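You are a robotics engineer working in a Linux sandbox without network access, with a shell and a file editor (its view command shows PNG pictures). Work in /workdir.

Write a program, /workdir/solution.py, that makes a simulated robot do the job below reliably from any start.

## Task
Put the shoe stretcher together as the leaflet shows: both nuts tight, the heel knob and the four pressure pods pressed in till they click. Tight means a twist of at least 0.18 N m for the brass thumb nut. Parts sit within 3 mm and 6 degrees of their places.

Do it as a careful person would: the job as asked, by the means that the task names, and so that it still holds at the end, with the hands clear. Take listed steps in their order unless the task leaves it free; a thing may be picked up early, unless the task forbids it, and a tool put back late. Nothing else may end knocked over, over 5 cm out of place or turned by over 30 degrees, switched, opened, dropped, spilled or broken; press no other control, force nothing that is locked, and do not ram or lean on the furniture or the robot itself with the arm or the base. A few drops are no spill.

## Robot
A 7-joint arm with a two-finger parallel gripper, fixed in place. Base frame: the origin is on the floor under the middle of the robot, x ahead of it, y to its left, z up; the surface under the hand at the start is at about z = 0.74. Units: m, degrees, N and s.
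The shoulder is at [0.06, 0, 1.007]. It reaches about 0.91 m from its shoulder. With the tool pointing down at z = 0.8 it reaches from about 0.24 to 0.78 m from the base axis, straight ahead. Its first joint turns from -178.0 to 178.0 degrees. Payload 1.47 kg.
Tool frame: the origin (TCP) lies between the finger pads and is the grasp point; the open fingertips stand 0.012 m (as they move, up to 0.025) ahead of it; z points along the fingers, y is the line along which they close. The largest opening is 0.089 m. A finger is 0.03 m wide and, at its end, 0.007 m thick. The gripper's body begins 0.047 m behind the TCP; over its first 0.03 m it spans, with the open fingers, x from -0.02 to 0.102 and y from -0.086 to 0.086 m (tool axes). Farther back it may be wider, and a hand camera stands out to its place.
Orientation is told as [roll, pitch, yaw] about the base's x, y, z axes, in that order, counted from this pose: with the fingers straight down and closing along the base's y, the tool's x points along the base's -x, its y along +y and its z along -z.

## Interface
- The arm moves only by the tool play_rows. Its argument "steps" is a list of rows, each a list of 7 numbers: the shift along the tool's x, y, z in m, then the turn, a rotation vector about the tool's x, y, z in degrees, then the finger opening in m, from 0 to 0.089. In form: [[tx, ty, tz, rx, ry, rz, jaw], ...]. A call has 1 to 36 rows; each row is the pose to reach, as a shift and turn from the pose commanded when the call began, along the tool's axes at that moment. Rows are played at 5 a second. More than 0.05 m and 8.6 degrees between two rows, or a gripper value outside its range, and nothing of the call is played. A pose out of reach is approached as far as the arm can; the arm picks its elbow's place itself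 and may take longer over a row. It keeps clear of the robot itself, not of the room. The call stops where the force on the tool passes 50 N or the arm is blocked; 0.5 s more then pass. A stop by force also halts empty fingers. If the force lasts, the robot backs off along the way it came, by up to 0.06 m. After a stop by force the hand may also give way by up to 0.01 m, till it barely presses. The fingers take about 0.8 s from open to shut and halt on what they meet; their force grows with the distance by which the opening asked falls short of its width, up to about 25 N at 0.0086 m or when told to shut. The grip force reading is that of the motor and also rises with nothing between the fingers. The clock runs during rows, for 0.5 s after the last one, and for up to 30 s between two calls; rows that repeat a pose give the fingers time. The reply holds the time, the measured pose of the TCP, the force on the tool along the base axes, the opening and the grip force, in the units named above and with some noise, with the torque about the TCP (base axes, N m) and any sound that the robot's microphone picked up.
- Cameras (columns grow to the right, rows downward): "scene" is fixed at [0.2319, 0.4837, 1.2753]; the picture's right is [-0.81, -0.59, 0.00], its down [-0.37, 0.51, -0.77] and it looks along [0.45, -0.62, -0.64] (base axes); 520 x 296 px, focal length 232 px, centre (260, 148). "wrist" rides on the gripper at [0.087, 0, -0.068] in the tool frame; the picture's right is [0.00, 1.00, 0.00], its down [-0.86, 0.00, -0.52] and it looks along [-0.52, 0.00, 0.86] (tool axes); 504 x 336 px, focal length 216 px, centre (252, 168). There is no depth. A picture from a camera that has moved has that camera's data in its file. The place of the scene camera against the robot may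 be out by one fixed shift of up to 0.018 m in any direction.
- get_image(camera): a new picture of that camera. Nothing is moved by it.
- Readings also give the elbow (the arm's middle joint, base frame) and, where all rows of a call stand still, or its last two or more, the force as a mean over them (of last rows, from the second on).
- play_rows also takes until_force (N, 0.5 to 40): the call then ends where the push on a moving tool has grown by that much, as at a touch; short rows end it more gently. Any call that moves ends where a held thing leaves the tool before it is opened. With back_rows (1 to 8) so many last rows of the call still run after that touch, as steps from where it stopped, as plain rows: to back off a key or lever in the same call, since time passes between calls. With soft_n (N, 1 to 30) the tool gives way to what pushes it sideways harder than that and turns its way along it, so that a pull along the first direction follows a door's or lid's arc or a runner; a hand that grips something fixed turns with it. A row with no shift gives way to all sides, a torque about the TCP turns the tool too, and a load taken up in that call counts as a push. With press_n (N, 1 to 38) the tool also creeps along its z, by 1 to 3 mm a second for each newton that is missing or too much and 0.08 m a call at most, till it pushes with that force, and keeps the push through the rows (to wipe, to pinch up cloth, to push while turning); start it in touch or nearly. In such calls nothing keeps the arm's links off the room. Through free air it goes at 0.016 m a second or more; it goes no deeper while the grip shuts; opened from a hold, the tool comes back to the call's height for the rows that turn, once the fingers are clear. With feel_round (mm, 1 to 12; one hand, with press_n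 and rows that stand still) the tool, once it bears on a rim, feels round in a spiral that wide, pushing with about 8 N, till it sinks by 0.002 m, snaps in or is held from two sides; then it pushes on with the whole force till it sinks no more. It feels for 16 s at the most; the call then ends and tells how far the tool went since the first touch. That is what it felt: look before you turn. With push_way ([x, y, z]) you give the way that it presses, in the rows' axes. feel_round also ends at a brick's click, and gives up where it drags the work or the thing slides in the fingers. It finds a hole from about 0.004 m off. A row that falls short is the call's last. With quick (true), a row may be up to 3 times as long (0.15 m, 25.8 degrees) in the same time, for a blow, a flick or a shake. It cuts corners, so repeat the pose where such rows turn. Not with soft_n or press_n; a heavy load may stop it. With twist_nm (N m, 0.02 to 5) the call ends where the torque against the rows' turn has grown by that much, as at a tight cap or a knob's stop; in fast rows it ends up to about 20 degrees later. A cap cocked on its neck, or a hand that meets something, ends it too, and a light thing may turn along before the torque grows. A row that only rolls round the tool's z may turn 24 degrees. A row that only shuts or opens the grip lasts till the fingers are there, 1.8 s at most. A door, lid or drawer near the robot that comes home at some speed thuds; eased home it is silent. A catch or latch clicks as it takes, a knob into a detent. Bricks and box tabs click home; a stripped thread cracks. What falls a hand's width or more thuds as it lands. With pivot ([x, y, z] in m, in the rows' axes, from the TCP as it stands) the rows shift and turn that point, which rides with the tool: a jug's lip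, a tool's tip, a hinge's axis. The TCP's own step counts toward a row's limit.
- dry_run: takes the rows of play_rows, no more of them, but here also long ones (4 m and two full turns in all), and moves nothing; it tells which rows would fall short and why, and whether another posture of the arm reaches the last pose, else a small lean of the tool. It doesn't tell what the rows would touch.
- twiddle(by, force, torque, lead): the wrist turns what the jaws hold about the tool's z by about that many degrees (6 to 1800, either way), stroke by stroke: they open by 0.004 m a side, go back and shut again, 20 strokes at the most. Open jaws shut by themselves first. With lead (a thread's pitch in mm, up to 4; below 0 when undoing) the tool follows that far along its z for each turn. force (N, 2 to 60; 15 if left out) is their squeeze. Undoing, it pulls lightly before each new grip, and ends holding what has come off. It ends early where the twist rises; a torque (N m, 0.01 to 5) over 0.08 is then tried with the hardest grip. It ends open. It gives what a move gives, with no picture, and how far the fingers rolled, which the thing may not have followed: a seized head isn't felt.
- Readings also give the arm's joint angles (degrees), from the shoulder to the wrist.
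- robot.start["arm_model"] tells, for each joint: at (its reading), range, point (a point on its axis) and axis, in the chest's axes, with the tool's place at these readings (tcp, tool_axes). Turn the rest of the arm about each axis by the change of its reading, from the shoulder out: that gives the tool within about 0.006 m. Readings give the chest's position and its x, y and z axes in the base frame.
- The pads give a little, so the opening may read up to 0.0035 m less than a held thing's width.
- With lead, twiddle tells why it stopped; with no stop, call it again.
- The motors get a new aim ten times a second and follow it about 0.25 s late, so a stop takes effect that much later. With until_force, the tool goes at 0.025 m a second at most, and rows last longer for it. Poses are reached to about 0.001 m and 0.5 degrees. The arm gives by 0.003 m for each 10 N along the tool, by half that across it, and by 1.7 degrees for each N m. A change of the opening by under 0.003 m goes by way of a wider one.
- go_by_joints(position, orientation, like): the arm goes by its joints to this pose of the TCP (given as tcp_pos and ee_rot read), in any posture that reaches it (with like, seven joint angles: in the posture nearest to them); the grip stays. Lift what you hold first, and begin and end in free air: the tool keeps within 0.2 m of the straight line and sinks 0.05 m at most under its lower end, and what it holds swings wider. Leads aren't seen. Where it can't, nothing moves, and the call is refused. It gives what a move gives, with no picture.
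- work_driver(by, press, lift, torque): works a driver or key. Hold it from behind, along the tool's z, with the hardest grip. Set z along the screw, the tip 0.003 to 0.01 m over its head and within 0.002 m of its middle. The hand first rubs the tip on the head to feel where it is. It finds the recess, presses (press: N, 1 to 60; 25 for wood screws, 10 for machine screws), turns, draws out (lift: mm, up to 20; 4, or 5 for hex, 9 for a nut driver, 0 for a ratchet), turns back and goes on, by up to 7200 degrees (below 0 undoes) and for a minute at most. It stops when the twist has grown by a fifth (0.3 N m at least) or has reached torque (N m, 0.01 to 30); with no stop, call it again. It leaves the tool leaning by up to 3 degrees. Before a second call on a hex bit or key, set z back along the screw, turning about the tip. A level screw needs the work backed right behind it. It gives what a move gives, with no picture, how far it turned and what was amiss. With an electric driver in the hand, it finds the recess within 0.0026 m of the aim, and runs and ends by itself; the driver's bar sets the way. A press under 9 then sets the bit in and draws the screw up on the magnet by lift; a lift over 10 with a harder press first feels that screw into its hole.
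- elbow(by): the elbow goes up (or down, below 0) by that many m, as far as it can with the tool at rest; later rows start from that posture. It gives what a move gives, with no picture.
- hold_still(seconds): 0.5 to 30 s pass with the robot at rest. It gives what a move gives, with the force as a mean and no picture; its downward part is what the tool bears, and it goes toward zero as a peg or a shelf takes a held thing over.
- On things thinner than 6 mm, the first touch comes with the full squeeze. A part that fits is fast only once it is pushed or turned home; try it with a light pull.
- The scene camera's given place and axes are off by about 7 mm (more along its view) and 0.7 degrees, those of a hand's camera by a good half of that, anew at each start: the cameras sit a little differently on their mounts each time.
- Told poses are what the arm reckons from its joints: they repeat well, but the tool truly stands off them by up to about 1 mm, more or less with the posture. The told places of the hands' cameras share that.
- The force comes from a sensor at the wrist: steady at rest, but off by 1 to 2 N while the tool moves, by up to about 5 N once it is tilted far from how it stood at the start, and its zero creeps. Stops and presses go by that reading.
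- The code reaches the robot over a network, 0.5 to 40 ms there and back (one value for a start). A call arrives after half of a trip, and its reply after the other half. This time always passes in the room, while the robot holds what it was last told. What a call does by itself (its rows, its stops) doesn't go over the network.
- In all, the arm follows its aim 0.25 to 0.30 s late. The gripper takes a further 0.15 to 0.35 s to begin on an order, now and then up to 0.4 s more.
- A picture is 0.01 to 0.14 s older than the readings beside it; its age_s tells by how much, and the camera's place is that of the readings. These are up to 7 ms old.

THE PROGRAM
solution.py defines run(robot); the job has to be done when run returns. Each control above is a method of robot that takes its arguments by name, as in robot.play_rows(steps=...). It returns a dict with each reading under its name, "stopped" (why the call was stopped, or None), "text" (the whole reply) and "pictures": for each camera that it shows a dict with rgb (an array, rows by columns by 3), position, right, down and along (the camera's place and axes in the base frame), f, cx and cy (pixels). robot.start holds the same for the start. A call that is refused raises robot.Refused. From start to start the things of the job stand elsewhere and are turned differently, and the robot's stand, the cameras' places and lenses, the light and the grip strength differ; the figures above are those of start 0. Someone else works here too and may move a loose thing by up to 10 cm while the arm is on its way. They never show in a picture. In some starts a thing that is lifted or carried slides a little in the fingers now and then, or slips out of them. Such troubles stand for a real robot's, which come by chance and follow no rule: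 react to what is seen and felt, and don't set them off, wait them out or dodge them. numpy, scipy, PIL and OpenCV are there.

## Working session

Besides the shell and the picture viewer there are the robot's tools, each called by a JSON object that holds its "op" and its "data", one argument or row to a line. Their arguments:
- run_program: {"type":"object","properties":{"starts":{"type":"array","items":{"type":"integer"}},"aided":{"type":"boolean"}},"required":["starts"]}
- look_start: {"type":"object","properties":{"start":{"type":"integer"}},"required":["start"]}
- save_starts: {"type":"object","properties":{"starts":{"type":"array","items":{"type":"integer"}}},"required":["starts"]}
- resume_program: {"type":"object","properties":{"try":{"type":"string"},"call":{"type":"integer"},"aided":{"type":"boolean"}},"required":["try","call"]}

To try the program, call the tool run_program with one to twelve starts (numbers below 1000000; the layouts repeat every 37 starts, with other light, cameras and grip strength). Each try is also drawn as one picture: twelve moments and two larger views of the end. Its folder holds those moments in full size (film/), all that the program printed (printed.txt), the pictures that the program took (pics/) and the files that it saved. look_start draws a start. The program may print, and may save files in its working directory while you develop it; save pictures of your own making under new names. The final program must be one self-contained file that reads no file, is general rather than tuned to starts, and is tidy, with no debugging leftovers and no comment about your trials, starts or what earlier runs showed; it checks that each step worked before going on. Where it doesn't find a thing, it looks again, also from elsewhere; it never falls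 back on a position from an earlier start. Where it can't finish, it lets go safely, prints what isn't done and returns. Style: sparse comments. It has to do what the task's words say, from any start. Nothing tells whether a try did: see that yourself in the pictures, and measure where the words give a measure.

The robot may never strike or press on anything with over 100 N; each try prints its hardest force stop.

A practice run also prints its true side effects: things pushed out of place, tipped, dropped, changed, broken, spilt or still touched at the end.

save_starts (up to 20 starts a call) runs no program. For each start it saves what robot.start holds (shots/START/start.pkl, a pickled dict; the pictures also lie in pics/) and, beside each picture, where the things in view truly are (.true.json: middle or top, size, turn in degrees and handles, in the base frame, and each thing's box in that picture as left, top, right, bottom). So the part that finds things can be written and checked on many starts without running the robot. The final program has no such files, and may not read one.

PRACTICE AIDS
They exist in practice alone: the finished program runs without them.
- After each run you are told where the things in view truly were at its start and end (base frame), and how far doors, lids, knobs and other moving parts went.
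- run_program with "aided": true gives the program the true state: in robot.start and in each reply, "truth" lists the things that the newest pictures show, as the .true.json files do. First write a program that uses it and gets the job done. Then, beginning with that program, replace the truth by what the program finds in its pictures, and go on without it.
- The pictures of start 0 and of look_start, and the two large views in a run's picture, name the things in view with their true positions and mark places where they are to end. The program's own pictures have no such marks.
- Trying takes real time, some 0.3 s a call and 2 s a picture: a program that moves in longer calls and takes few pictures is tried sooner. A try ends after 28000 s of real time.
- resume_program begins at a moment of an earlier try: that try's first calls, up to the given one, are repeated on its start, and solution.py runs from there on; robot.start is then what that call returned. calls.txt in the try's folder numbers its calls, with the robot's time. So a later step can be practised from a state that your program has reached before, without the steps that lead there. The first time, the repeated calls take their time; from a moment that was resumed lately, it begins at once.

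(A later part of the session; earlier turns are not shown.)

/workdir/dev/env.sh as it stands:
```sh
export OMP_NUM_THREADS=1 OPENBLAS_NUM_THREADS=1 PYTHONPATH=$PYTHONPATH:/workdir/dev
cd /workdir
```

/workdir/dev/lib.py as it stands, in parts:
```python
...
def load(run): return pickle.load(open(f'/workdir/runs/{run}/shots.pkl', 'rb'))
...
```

View /workdir/pics/m_scenes.png

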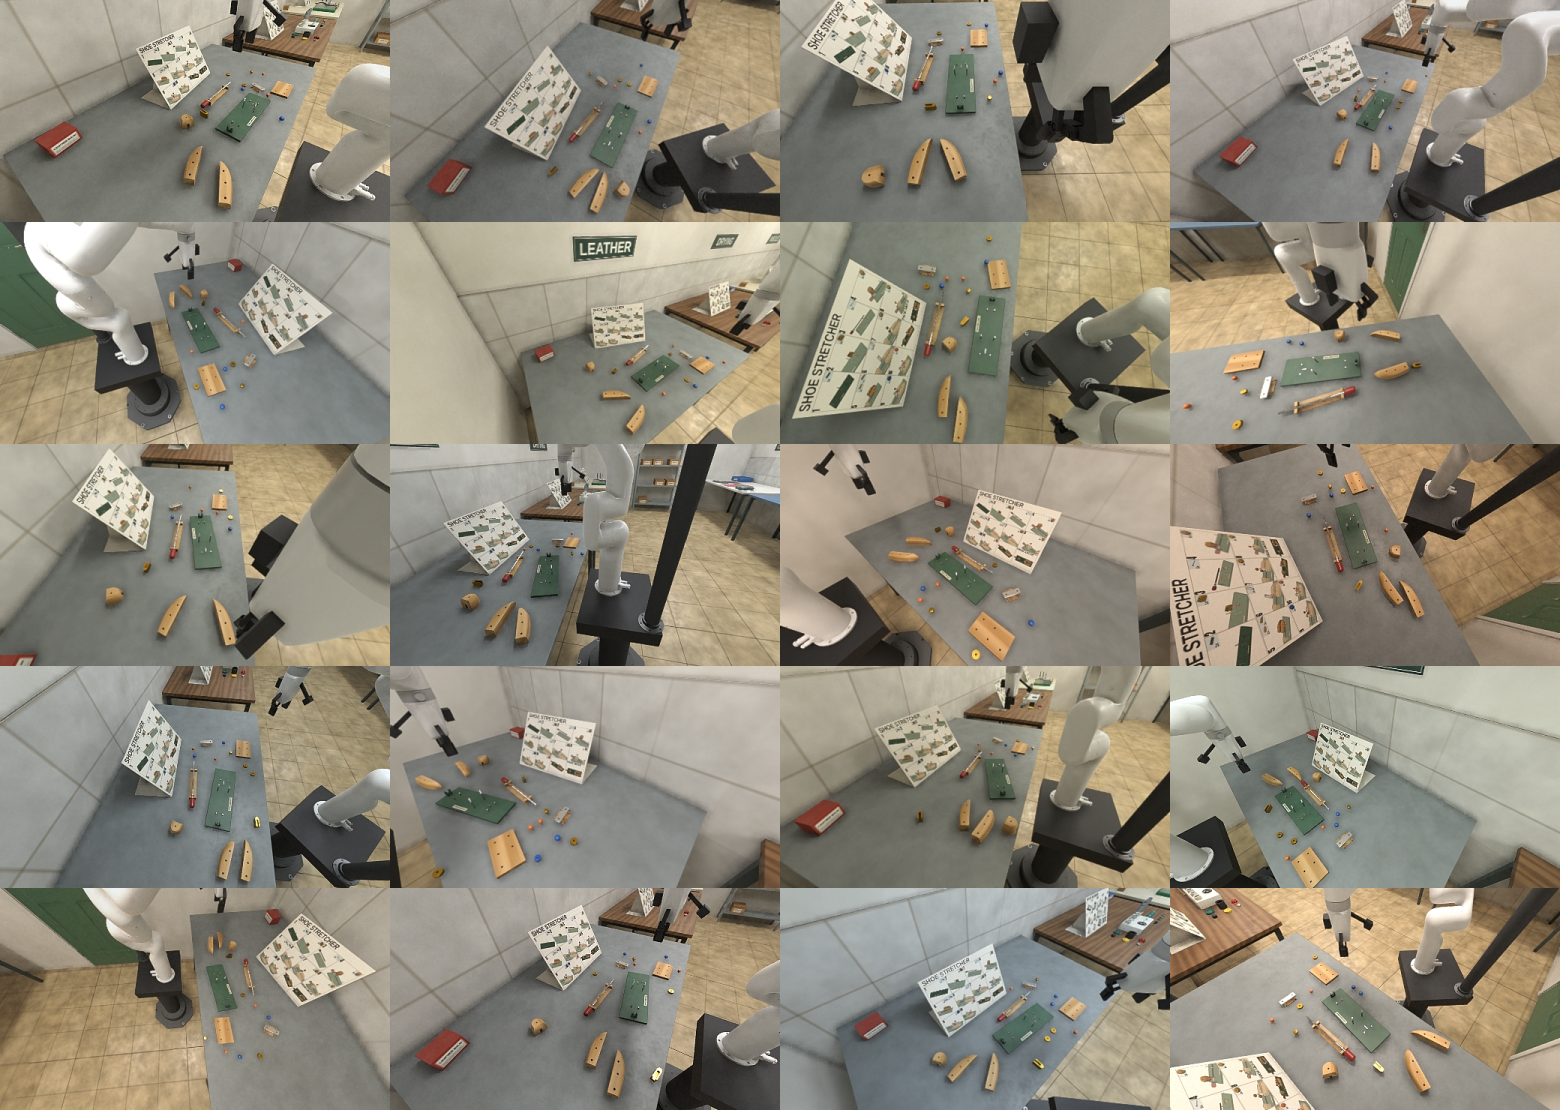

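```bash
. /workdir/dev/env.sh; cat dev/t6.py | cut -c1-200; head -12 runs/010_start1/calls.txt | cut -c1-200; python - <<'E'
import pickle,numpy as np
for s in range(20):
    d=pickle.load(open(f'shots/{s}/start.pkl','rb')); print(s,d['tcp_pos'],d['ee_rot'],d['joint angles'])
E
```

```text
def run(robot):
    a = Arm(robot)
    T = {}
    def note(tr):
        for t in tr: T[(t['name'], round(t['centre'][0], 2), round(t['centre'][1], 2))] = t
    note(robot.start['truth'])
    bed = [t for t in T.values() if t['name'] == 'stretcher bed'][0]
    bc = np.array(bed['centre']) * 1000; az0 = np.degrees(np.arctan2(bc[1], bc[0] - 60))
    for k, d in enumerate((-60, -30, 0, 30, 60)):
        az = az0 + d; p = rz(az) @ [470, 0, 330] + [60, 0, 0]; R = rz(az) @ ry(-22) @ down(0)
        a.joints(p, R, like=[az, 0, 0, 100, 0, 60, 0]); note(a.shot('survey'))
    a.over([bc[0], bc[1], 200], az0)
    bx = rz(bed['yaw'])[:, 0]
    for dx, h, z in ((0, -140, 150), (60, -50, 100), (-70, 45, 100), (20, 140, 110)):
        a.over([*(bc + bx * dx)[:2], z], az0 + h); a.shot('bed')
    parts = [t for t in T.values() if t['name'] not in ('stretcher bed', 'leaflet', 'pod rack', 'spindle rest', 'link rest') and t['size'][1] < 0.08 and t['size'][2] < 0.047]
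    parts.sort(key=lambda t: np.arctan2(t['centre'][1], t['centre'][0] - .06))
    for t in parts:
        c = np.array(t['centre']) * 1000; az = np.degrees(np.arctan2(c[1], c[0] - 60))
        if 'spindle' in t['name']: c -= rz(t['yaw'])[:, 0] * 20
        r = np.hypot(c[0] - 60, c[1])
        if r > 690: c = rz(az) @ [690, 0, 0] + [60, 0, 0]
        h = az + (115 if r > 520 else 20)
        if t is parts[0]: a.over([a.p[0], a.p[1], 115], az0 + 60)
        a.move([a.p[0], a.p[1], 100]); a.move([c[0], c[1], 100], down(h)); a.move([c[0], c[1], 75], down(h)); note(a.shot(t['name']))
    pickle.dump(list(T.values()), open('things.pkl', 'wb'))
    print(len(parts), len(T), sorted(set(t['name'] for t in T.values()) - set(t['name'] for t in parts)))
1 3.7 s go_by_joints
2 3.7 s get_image
3 5.8 s go_by_joints
4 5.8 s get_image
5 8.0 s go_by_joints
6 8.0 s get_image
7 9.6 s go_by_joints
8 9.6 s get_image
9 11.6 s go_by_joints
10 11.6 s get_image
11 14.3 s go_by_joints
12 18.6 s go_by_joints
0 [0.4554, -0.0844, 1.0712] [0.0, 0.0, 0.0] [-97.7, -43.9, 59.2, 112.3, 36.6, 93.2, 135.0]
1 [0.4745, 0.245, 1.094] [0.0, 0.0, 0.1] [26.9, 0.8, 3.7, 95.1, -0.1, 84.1, -149.4]
2 [0.3139, 0.3503, 1.0769] [0.0, 0.0, 0.0] [52.6, -9.0, 1.4, 108.6, 0.3, 80.4, -126.2]
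3 [0.2701, -0.3524, 1.012] [0.0, -0.1, -0.1] [-57.9, -12.9, -1.1, 123.1, -0.2, 69.8, 121.1]
4 [0.4162, 0.2017, 1.0331] [0.0, 0.0, 0.0] [65.0, -16.0, -31.4, 119.9, -8.6, 74.0, -143.0]
5 [0.3417, -0.3604, 1.0886] [0.0, 0.0, -0.1] [-51.5, -4.0, -0.4, 101.5, 0.0, 82.6, 128.1]
6 [0.0223, 0.3602, 0.9927] [0.0, 0.0, 0.0] [95.5, -21.8, 0.4, 134.2, 0.2, 67.6, -84.2]
7 [0.2106, 0.4821, 1.0474] [0.0, 0.0, 0.0] [71.9, 5.0, 0.8, 97.8, -0.1, 77.2, -107.3]
8 [0.0391, 0.532, 1.0642] [0.0, 0.0, 0.0] [92.1, 10.7, 0.1, 87.8, 0.0, 81.5, -87.8]
9 [0.3407, -0.3699, 1.0846] [0.0, 0.0, 0.0] [-52.1, -2.7, -0.7, 100.7, 0.0, 82.0, 127.2]
10 [0.4145, 0.2211, 1.0695] [0.0, 0.0, -0.1] [51.6, -12.5, -17.3, 112.7, -3.8, 79.3, -144.6]
11 [0.459, 0.2728, 0.9937] [0.0, 0.0, 0.0] [24.9, 1.7, 9.6, 110.6, -0.4, 67.7, -145.4]
12 [0.53, -0.0489, 1.0214] [0.0, 0.0, 0.0] [101.6, -59.0, -70.4, 104.6, -54.8, 98.5, -145.7]
13 [0.4608, 0.0444, 1.0085] [0.0, -0.1, -0.2] [89.8, -45.2, -63.1, 122.0, -39.6, 84.2, -139.5]
14 [0.4213, -0.3281, 1.0285] [0.0, 0.0, 0.0] [-39.1, 1.8, -3.2, 104.7, 0.1, 73.5, 137.7]
15 [0.3946, 0.1355, 0.9933] [0.0, 0.0, 0.0] [71.2, -30.7, -41.5, 133.5, -20.8, 71.7, -139.2]
16 [0.399, 0.1646, 1.0629] [0.1, 0.1, -0.2] [72.4, -26.2, -37.2, 120.5, -15.5, 81.2, -139.3]
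17 [0.4461, -0.1243, 1.0367] [0.0, 0.0, 0.0] [-101.4, -43.3, 61.4, 117.6, 37.0, 87.4, 129.7]
18 [0.4045, 0.0899, 1.0684] [0.0, 0.0, 0.0] [86.1, -44.5, -48.5, 121.3, -31.7, 91.5, -133.8]
19 [0.4505, 0.1057, 0.9883] [0.0, 0.0, 0.0] [94.5, -39.5, -64.3, 124.9, -35.9, 77.5, -134.6]
```

```bash
. /workdir/dev/env.sh; cat dev/t7.py | cut -c1-220; grep -h -i toe runs/011_start*/log.txt runs/011_start*/printed.txt | cut -c1-200 | head -40; grep -h -A7 "^left toe\|^right toe" runs/009_start0/printed.txt | cut -c1-220; sed -n 1,14p dev/t5.py | grep -i "toe\|nut"
```

```text
G = {'brass wedge': (0, 0, 0, 17, 4), 'screw spindle': (-5, 0, 0, 8, 7), 'heel block': (7, 0, 0, 54, 4), 'left toe block': (-14, -0.8, 0, 37, 27.5), 'right toe block': (-14, 0.8, 0, 37, 27.5),
     'hinge link': (0, 0, 90, 24, 8), 'brass thumb nut': (0, 0, None, 26, 1.5), 'heel knob': (0, 0, None, 20, 10), 'blue pressure pod': (0, 0, None, 21, 9.5), 'orange pressure pod': (0, 0, None, 16, 9.5)}
def run(robot):
    a = Arm(robot); T = {}; L = open('log.txt', 'w')
    def note(tr):
        for t in tr: T[(t['name'], round(t['centre'][0], 2), round(t['centre'][1], 2))] = t
    def near(tr, name, p):
        c = [t for t in tr if t['name'] == name]
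        return min(c, key=lambda t: np.linalg.norm(np.array(t['centre'][:2]) * 1000 - p[:2])) if c else None
    def P(t): return np.array(t['centre']) * 1000 - [0, 0, 740]
    note(robot.start['truth'])
    bed = [t for t in T.values() if t['name'] == 'stretcher bed'][0]
    bc = P(bed); az0 = np.degrees(np.arctan2(bc[1], bc[0] - 60))
    for k, d in enumerate((-50, -17, 17, 50)):
        az = az0 + d; p = rz(az) @ [500, 0, 350] + [60, 0, 0]; R = rz(az) @ ry(-25) @ down(0)
        a.joints(p, R, like=[az, 0, 0, 100, 0, 60, 0]); note(a.shot('survey'))
    pickle.dump(list(T.values()), open('things.pkl', 'wb'))
    parts = [t for n in G for t in T.values() if t['name'] == n]
    for t in parts:
        name = t['name']; gx, gy, dh, w, zt = G[name]
        c = P(t); r = np.hypot(c[0] - 60, c[1])
        if r > 700: continue
        a.over([bc[0], bc[1], 170], az0)
        for k in range(2):
            c = P(t) + rz(t['yaw']) @ [gx, gy, 0]; az = np.degrees(np.arctan2(c[1], c[0] - 60))
            h = az + (np.sign(az0 - az) * 100 if r > 520 else 0) if dh is None else az + (t['yaw'] + dh - az + 90) % 180 - 90
            a.move([c[0], c[1], 110], down(h), jaw=89)
            if k == 0: t = near(a.shot(name), name, c)
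            if t is None: break
        if t is None or t['tilt'] > 20 and 'spindle' not in name or np.hypot(c[0] - 60, c[1]) > 705:
            print('skip', name, t, file=L); continue
        g = np.array([c[0], c[1], zt + tip(w)]); R = down(h)
        a.move(g + [0, 0, 45], R, jaw=w + 9, hold=2); a.fine(g, R, step=12); a.grip(0)
        t = near(a.shot('grip ' + name), name, c); rel0 = a.R.T @ (P(t) - a.p); s = f"{name} gap {a.gap:.1f} F{a.last['gripper_force']} "
        up = g + [0, 0, 80]
        for p in (up, [bc[0], bc[1], up[2]], up, g + [0, 0, 12]):
            a.move(p, R, step=30)
            t = near(a.last['truth'], name, a.p)
            s += f" | {np.round(a.R.T @ (P(t) - a.p) - rel0)} t{t['tilt']} g{a.gap:.1f}" if t else ' | none'
            if a.gap < 3: s += f" LOST {a.last['time']} {a.last['stopped']} {a.last.get('sound')} at {a.p}"; break
        else:
            a.shot('held ' + name)
            a.move(g - [0, 0, 2], R, step=4, until_force=2); a.grip(w + 9); a.move(up, R, step=20)
        if 'LOST' in s:
            a.move([a.p[0], a.p[1], 200], jaw=89); a.take(robot.hold_still(seconds=2)); s += str(near(a.shot('lost ' + name), name, a.p))
        print(s, file=L, flush=True)
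left toe block gap 36.7 F25.1  | [ 1. -0.  0.] t0 g36.7 | [ 1.  0. -0.] t0 g36.7 | [ 1. -0. -0.] t0 g36.7 | [ 1.  0. -0.] t0 g36.7
right toe block gap 36.7 F24.8  | [-0.  0.  0.] t0 g36.7 | [-0.  1.  0.] t0 g36.7 | [-0. -0. -0.] t0 g36.7 | [-0.  0.  0.] t0 g36.7
left toe block gap 36.9 F27.9  | [-1. -0.  1.] t0 g36.9 | [-0. -1. -0.] t1 g36.9 | [-0. -0. -0.] t0 g36.9 | [-0. -1. -0.] t1 g36.9
right toe block gap 36.9 F28.2  | [-0.  1.  0.] t0 g36.9 | [-0.  1.  0.] t0 g36.9 | [-0.  0.  0.] t0 g36.9 | [-1.  0.  0.] t0 g36.9
left toe block gap 37.2 F24.7  | [ 1.  0. -0.] t0 g37.2 | [ 1. -0.  0.] t0 g37.2 | [ 1. -0.  1.] t0 g37.2 | [ 0. -0.  1.] t0 g37.2
right toe block gap 36.8 F24.6  | [ 1. -1. -0.] t0 g36.8 | [-0. -0. -0.] t0 g36.8 | [ 0. -0. -0.] t0 g36.8 | [-2. 38.  9.] t90 g0.0 LOST 132.5 None None at [330.5 279.7  63.4]{'name': 'right toe block
left toe block gap 37.1 F28.2  | [-0.  0.  0.] t0 g37.1 | [-0.  1.  0.] t0 g36.8 | [-0.  1.  0.] t0 g36.8 | [-0.  0.  0.] t0 g36.8
right toe block gap 36.8 F27.2  | [ 1. -1.  0.] t1 g36.8 | [ 1. -1. -0.] t0 g36.8 | [ 1. -1.  0.] t1 g36.8 | [ 0. -1. -0.] t0 g36.8
left toe block gap 36.7 F27.9  | [ -3. -33.  54.] t0 g0.0 LOST 87.2 stopped in row 3: the held thing left the tool; the commanded pose is now the measured one None at [482.3 278.5 107.5]{'name': 'left
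right toe block gap 9.0 F19.9  | [-2.  5. 75.] t0 g0.0 LOST 107.4 None None at [397.4 234.4 129.1]{'name': 'right toe block', 'centre': [0.418, 0.217, 0.758], 'size': [0.145, 0.04, 0.036], 'yaw': -95.
left toe block gap 37.0 F24.3  | [0. 1. 0.] t0 g37.0 | [-0.  1.  0.] t0 g37.0 | [ 0.  1. -0.] t0 g37.0 | [ 0. -0.  0.] t0 g37.0
right toe block gap 37.0 F23.7  | [-0.  0. -0.] t1 g37.0 | [-0.  0.  0.] t1 g37.0 | [-1.  1.  0.] t0 g37.0 | [-0.  0.  0.] t1 g37.0
left toe block gap 36.9 F27.7  | [ 0. -0.  0.] t0 g36.9 | [-0. -0.  0.] t0 g36.9 | [-0. -1. -0.] t0 g36.9 | [ 0. -1.  0.] t0 g36.9
right toe block gap 36.0 F28.1  | [-1. 19. 37.] t0 g0.0 LOST 93.3 stopped in row 3: the held thing left the tool; the commanded pose is now the measured one None at [215.4 452.9  90.7]{'name': 'right 
left toe block gap 36.7 F23.9  | [ 1. -0. -0.] t0 g36.7 | [-0. -1.  0.] t0 g36.7 | [ 0. -0. -0.] t0 g36.7 | [ 1. -0. -0.] t0 g36.7
right toe block gap 36.7 F23.7  | [ 0.  0. -0.] t1 g36.7 | [ 0. -0. -0.] t0 g36.7 | [ 0.  0. -0.] t0 g36.7 | [ 0. -0. -0.] t0 g36.7
left toe block gap 36.9 F27.5  | [-0.  1.  0.] t0 g36.9 | [ 0.  1. -0.] t0 g36.9 | [-0.  1. -0.] t0 g36.9 | [ 0.  0. -0.] t0 g36.9
right toe block gap 37.2 F27.5  | [ 0.  0. -0.] t1 g37.2 | [ 1.  0. -0.] t1 g37.2 | [-0. -0. -1.] t0 g37.2 | [ 0. -0.  0.] t0 g37.2
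left toe block gap 36.8 F27.4  | [ 1. 10. 35.] t0 g0.0 LOST 96.0 stopped in row 3: the held thing left the tool; the commanded pose is now the measured one None at [461.4 431.1  87.3]{'name': 'left to
right toe block gap 36.8 F27.9  | [-0. -0. -0.] t0 g36.8 | [11. -2. 66.] t0 g33.6 | [-26.  22.  65.] t0 g0.0 LOST 118.8 stopped in row 3: the held thing left the tool; the commanded pose is now the me
left toe block t 100.5 [443.9 221.5  52.2] [-0.1, 0.0, 113.7] F [0.0, 0.0, 0.1] M [-0.02, -0.02, 0.01] gap 36.7 25.2  {'mean force': [-0.01, -0.03, 0.07]}
   true left toe block [450. 209. 103.] -66.0 0 [0.825, 0.861]
  lifted t 102.1 [442.8 221.8 137. ] [0.0, 0.0, 113.7] F [-0.2, -0.1, -1.2] M [0.02, -0.02, -0.01] gap 36.7 25.3  
   true left toe block [ 439. -222.   92.] -92.0 0 [0.814, 0.85]
  above t 108.6 [ 437.6 -208.2  126. ] [0.2, 0.0, 88.2] F [-0.1, 0.1, -1.0] M [-0.01, -0.03, 0.0] gap 36.7 24.7  
   aim [ 437.18 -207.91   66.1 ]
  touch t 113.7 [ 437.5 -208.1   67.4] [0.2, 0.0, 88.2] F [-0.2, 0.1, 0.4] M [0.01, -0.03, 0.0] gap 36.7 25.2 stopped in row 21: the force on the tool changed by as much as was asked; the commanded pose now lies on the r
  felt t 130.8 [ 436.2 -208.7   66.9] [-0.5, 0.0, 87.2] F [2.0, -1.8, 2.7] M [0.05, -0.06, 0.11] gap 36.7 24.7  {'mean force': [-1.24, 0.31, 6.75], 'the tool went since the first touch': [-0.0013, -0.0009, -0.0003]}
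--
right toe block t 143.3 [320.7 220.1  52.2] [0.2, 0.1, 117.7] F [0.1, 0.2, 0.0] M [0.0, -0.04, 0.01] gap 36.7 25.1  {'mean force': [-0.08, 0.04, 0.32]}
   true right toe block [326. 206. 103.] -62.0 0 [0.825, 0.861]
  lifted t 144.8 [321.2 219.6 137.2] [0.2, 0.1, 117.6] F [-0.1, -0.1, -1.1] M [0.03, -0.01, 0.0] gap 36.7 24.7  
   true right toe block [ 380. -220.   92.] -92.0 0 [0.814, 0.851]
  above t 151.5 [ 382.4 -206.   126.6] [0.0, -0.1, 88.0] F [-0.1, 0.0, -1.2] M [0.0, -0.02, 0.0] gap 36.7 24.4  
   aim [ 381.81 -206.01   66.1 ]
  touch t 156.6 [ 381.8 -206.1   67.5] [-0.2, 0.2, 88.0] F [0.1, 0.0, 0.5] M [0.04, 0.01, -0.01] gap 36.7 24.9 stopped in row 21: the force on the tool changed by as much as was asked; the commanded pose now lies on the 
  felt t 173.7 [ 381.9 -206.5   67.7] [0.6, 0.5, 87.7] F [2.6, 1.2, 1.3] M [0.12, -0.03, -0.06] gap 36.7 24.4  {'mean force': [-0.35, 0.82, 6.31], 'the tool went since the first touch': [-0.0001, -0.0003, 0.0003]}
 ('left toe block', loc([442.0, 220.74], -66.3, 0, 1.7), -66.3, 37.4, 28, (68, 27.7, 14), 0, 60),
 ('right toe block', loc([327, 207], -62, -14, 0.8), -62, 37.4, 28, (68, -27.7, 14), 0, 60),
 ('brass thumb nut', [519.58, -369.55], -80, 26, 2, (24, 26, 70), 90, 4),
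 ('brass thumb nut', [654, -430], -80, 26, 2, (24, -26, 70), 90, 4),
```

```bash
. /workdir/dev/env.sh; ls dev/src; grep -n "178" dev/src/f_arm.py; grep -h -A9 "^brass thumb nut" runs/009_start0/printed.txt | cut -c1-250 | head -40; grep -rh "went since\|sank\|felt round" runs/*/printed.txt | cut -c100-520 | sort | uniq | head -8
```

```text
a_geo.py
b_shapes.py
c_view.py
d_find.py
e_world.py
f_arm.py
g_plan.py
38:    LOW, HIGH = np.array([(-165, 165), (-100, 105), (-1, 1), (8, 178), (-140, 140), (14, 150), (-160, 160)]).T
brass thumb nut t 205.8 [ 519.9 -369.6   26.9] [-0.4, 0.2, 100.0] F [-0.1, 0.1, 0.2] M [0.0, -0.01, -0.01] gap 25.9 24.4  {'mean force': [-0.16, 0.09, 0.15]}
   true brass thumb nut [ 520. -369.   90.] -83.0 0 [0.825, 0.836]
   true brass thumb nut [ 654. -430.    5.] 104.0 0 [0.74, 0.751]
  lifted t 207.3 [ 519.4 -369.6  111.8] [-0.4, 0.2, 100.1] F [-0.1, -0.1, -0.6] M [0.02, -0.01, -0.01] gap 25.9 24.8  
   true brass thumb nut [ 437. -164.   80.] -5.0 0 [0.814, 0.826]
  above t 212.9 [ 436.8 -164.5  101.6] [0.0, -0.2, 178.0] F [-0.2, 0.1, -0.5] M [0.0, -0.03, 0.0] gap 25.9 24.8  
   aim [ 436.99 -163.88   96.81]
  touch t 214.1 [ 437.3 -163.6   93.8] [0.0, -0.3, 178.0] F [0.2, -1.1, -0.8] M [-0.01, -0.01, 0.0] gap 25.9 24.8  
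  felt t 220.5 [ 434.8 -164.    90.3] [0.3, 1.5, 178.1] F [0.3, -0.6, -0.2] M [0.0, 0.0, -0.01] gap 25.1 24.9 stopped in row 5: it sank and bears again, or is held from two sides; the commanded pose is now the measured one {'mean force': [-0.99, -1.0
   true brass thumb nut [ 437. -164.   69.] -15.0 0 [0.804, 0.815]
--
brass thumb nut t 383.4 [ 647.2 -424.2   49.3] [0.0, 0.2, 99.1] F [-0.2, 0.1, 0.0] M [-0.01, -0.04, -0.01] gap 0.0 19.9  {'mean force': [-0.28, 0.1, -0.04]}
   true brass thumb nut [ 654. -430.    5.] 104.0 0 [0.74, 0.751]
  lifted t 384.4 [ 648.1 -424.9   73.3] [-0.4, 0.6, 99.1] F [-0.2, -0.1, 0.0] M [0.03, -0.05, 0.0] gap 0.0 20.3  {'out of reach, approached as far as the arm can': 'row 2 (row 2: the arm is stretched; short by 0.009 m and 0.0 degrees)'}
   true brass thumb nut [ 427. -150.   63.] -24.0 0 [0.798, 0.809]
  above t 392.6 [ 385.4 -162.9  100.9] [-0.3, 0.1, 177.6] F [-0.3, 0.2, 0.0] M [-0.03, -0.05, -0.01] gap 0.0 20.3  
   aim [ 385.02 -162.09   96.81]
  touch t 393.8 [ 385.  -161.5   95.2] [0.3, 0.0, 178.1] F [-0.2, 0.3, -0.2] M [-0.05, -0.04, 0.0] gap 0.0 20.3  
  felt t 397.4 [ 384.6 -164.4   75.2] [0.2, -0.3, 177.3] F [-0.2, -0.3, 0.7] M [0.0, -0.04, -0.02] gap 0.0 20.6 stopped in row 5: it sank and bears again, or is held from two sides; the commanded pose is now the measured one {'mean force': [-1.06, -0
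   true brass thumb nut [ 427. -150.   63.] -23.0 0 [0.798, 0.809]
  twiddle t 399.6 [ 384.8 -164.5   75.2] [0.3, -0.3, 177.3] F [-0.4, 0.1, 0.2] M [0.01, -0.07, -0.01] gap 0.0 20.3 the jaws are shut, and hold nothing {'mean force': [-0.45, 0.09, 0.25], 'fingers rolled': 0.0, 'strokes': 0}
 20.8 24.9 stopped in row 5: it sank and bears again, or is held from two sides; the commanded pose is now the measured one {'mean force': [0.71, 0.46, 9.56], 'the tool went since the first touch': [0.0057, -0.0026, -0.0076], 'stopped in row 5': 'it sank and bears again, or is held from two sides; the commanded pose is now the measured one'}
 25.1 24.9 stopped in row 5: it sank and bears again, or is held from two sides; the commanded pose is now the measured one {'mean force': [-0.99, -1.04, 7.09], 'the tool went since the first touch': [-0.0023, 0.0001, -0.0008], 'stopped in row 5': 'it sank and bears again, or is held from two sides; the commanded pose is now the measured one'}
 36.7 24.4  {'mean force': [-0.35, 0.82, 6.31], 'the tool went since the first touch': [-0.0001, -0.0003, 0.0003]}
 53.6 28.0 stopped in row 5: it sank and bears again, or is held from two sides; the commanded pose is now the measured one {'mean force': [-0.27, 0.4, 5.45], 'the tool went since the first touch': [-0.0009, 0.002, -0.0139], 'stopped in row 5': 'it sank and bears again, or is held from two sides; the commanded pose is now the measured one'}
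14.5  {'mean force': [-2.24, 2.35, 8.01], 'the tool went since the first touch': [0.0028, 0.0001, 0.0]}
20.8 28.3  {'mean force': [-0.51, -0.26, 7.42], 'the tool went since the first touch': [0.0004, 0.0003, 0.0], 'stops so far': '1, the hardest at 50 N'}
6.5 24.3 stopped in row 5: it sank and bears again, or is held from two sides; the commanded pose is now the measured one {'mean force': [-1.01, 0.06, 5.89], 'the tool went since the first touch': [-0.0004, 0.0024, -0.0061], 'stopped in row 5': 'it sank and bears again, or is held from two sides; the commanded pose is now the measured one'}
ap 20.8 25.0 stopped in row 5: it sank and bears again, or is held from two sides; the commanded pose is now the measured one {'mean force': [-1.11, 0.6, 8.76], 'the tool went since the first touch': [0.0039, -0.0013, -0.0083], 'stopped in row 5': 'it sank and bears again, or is held from two sides; the commanded pose is now the measured one'}
```

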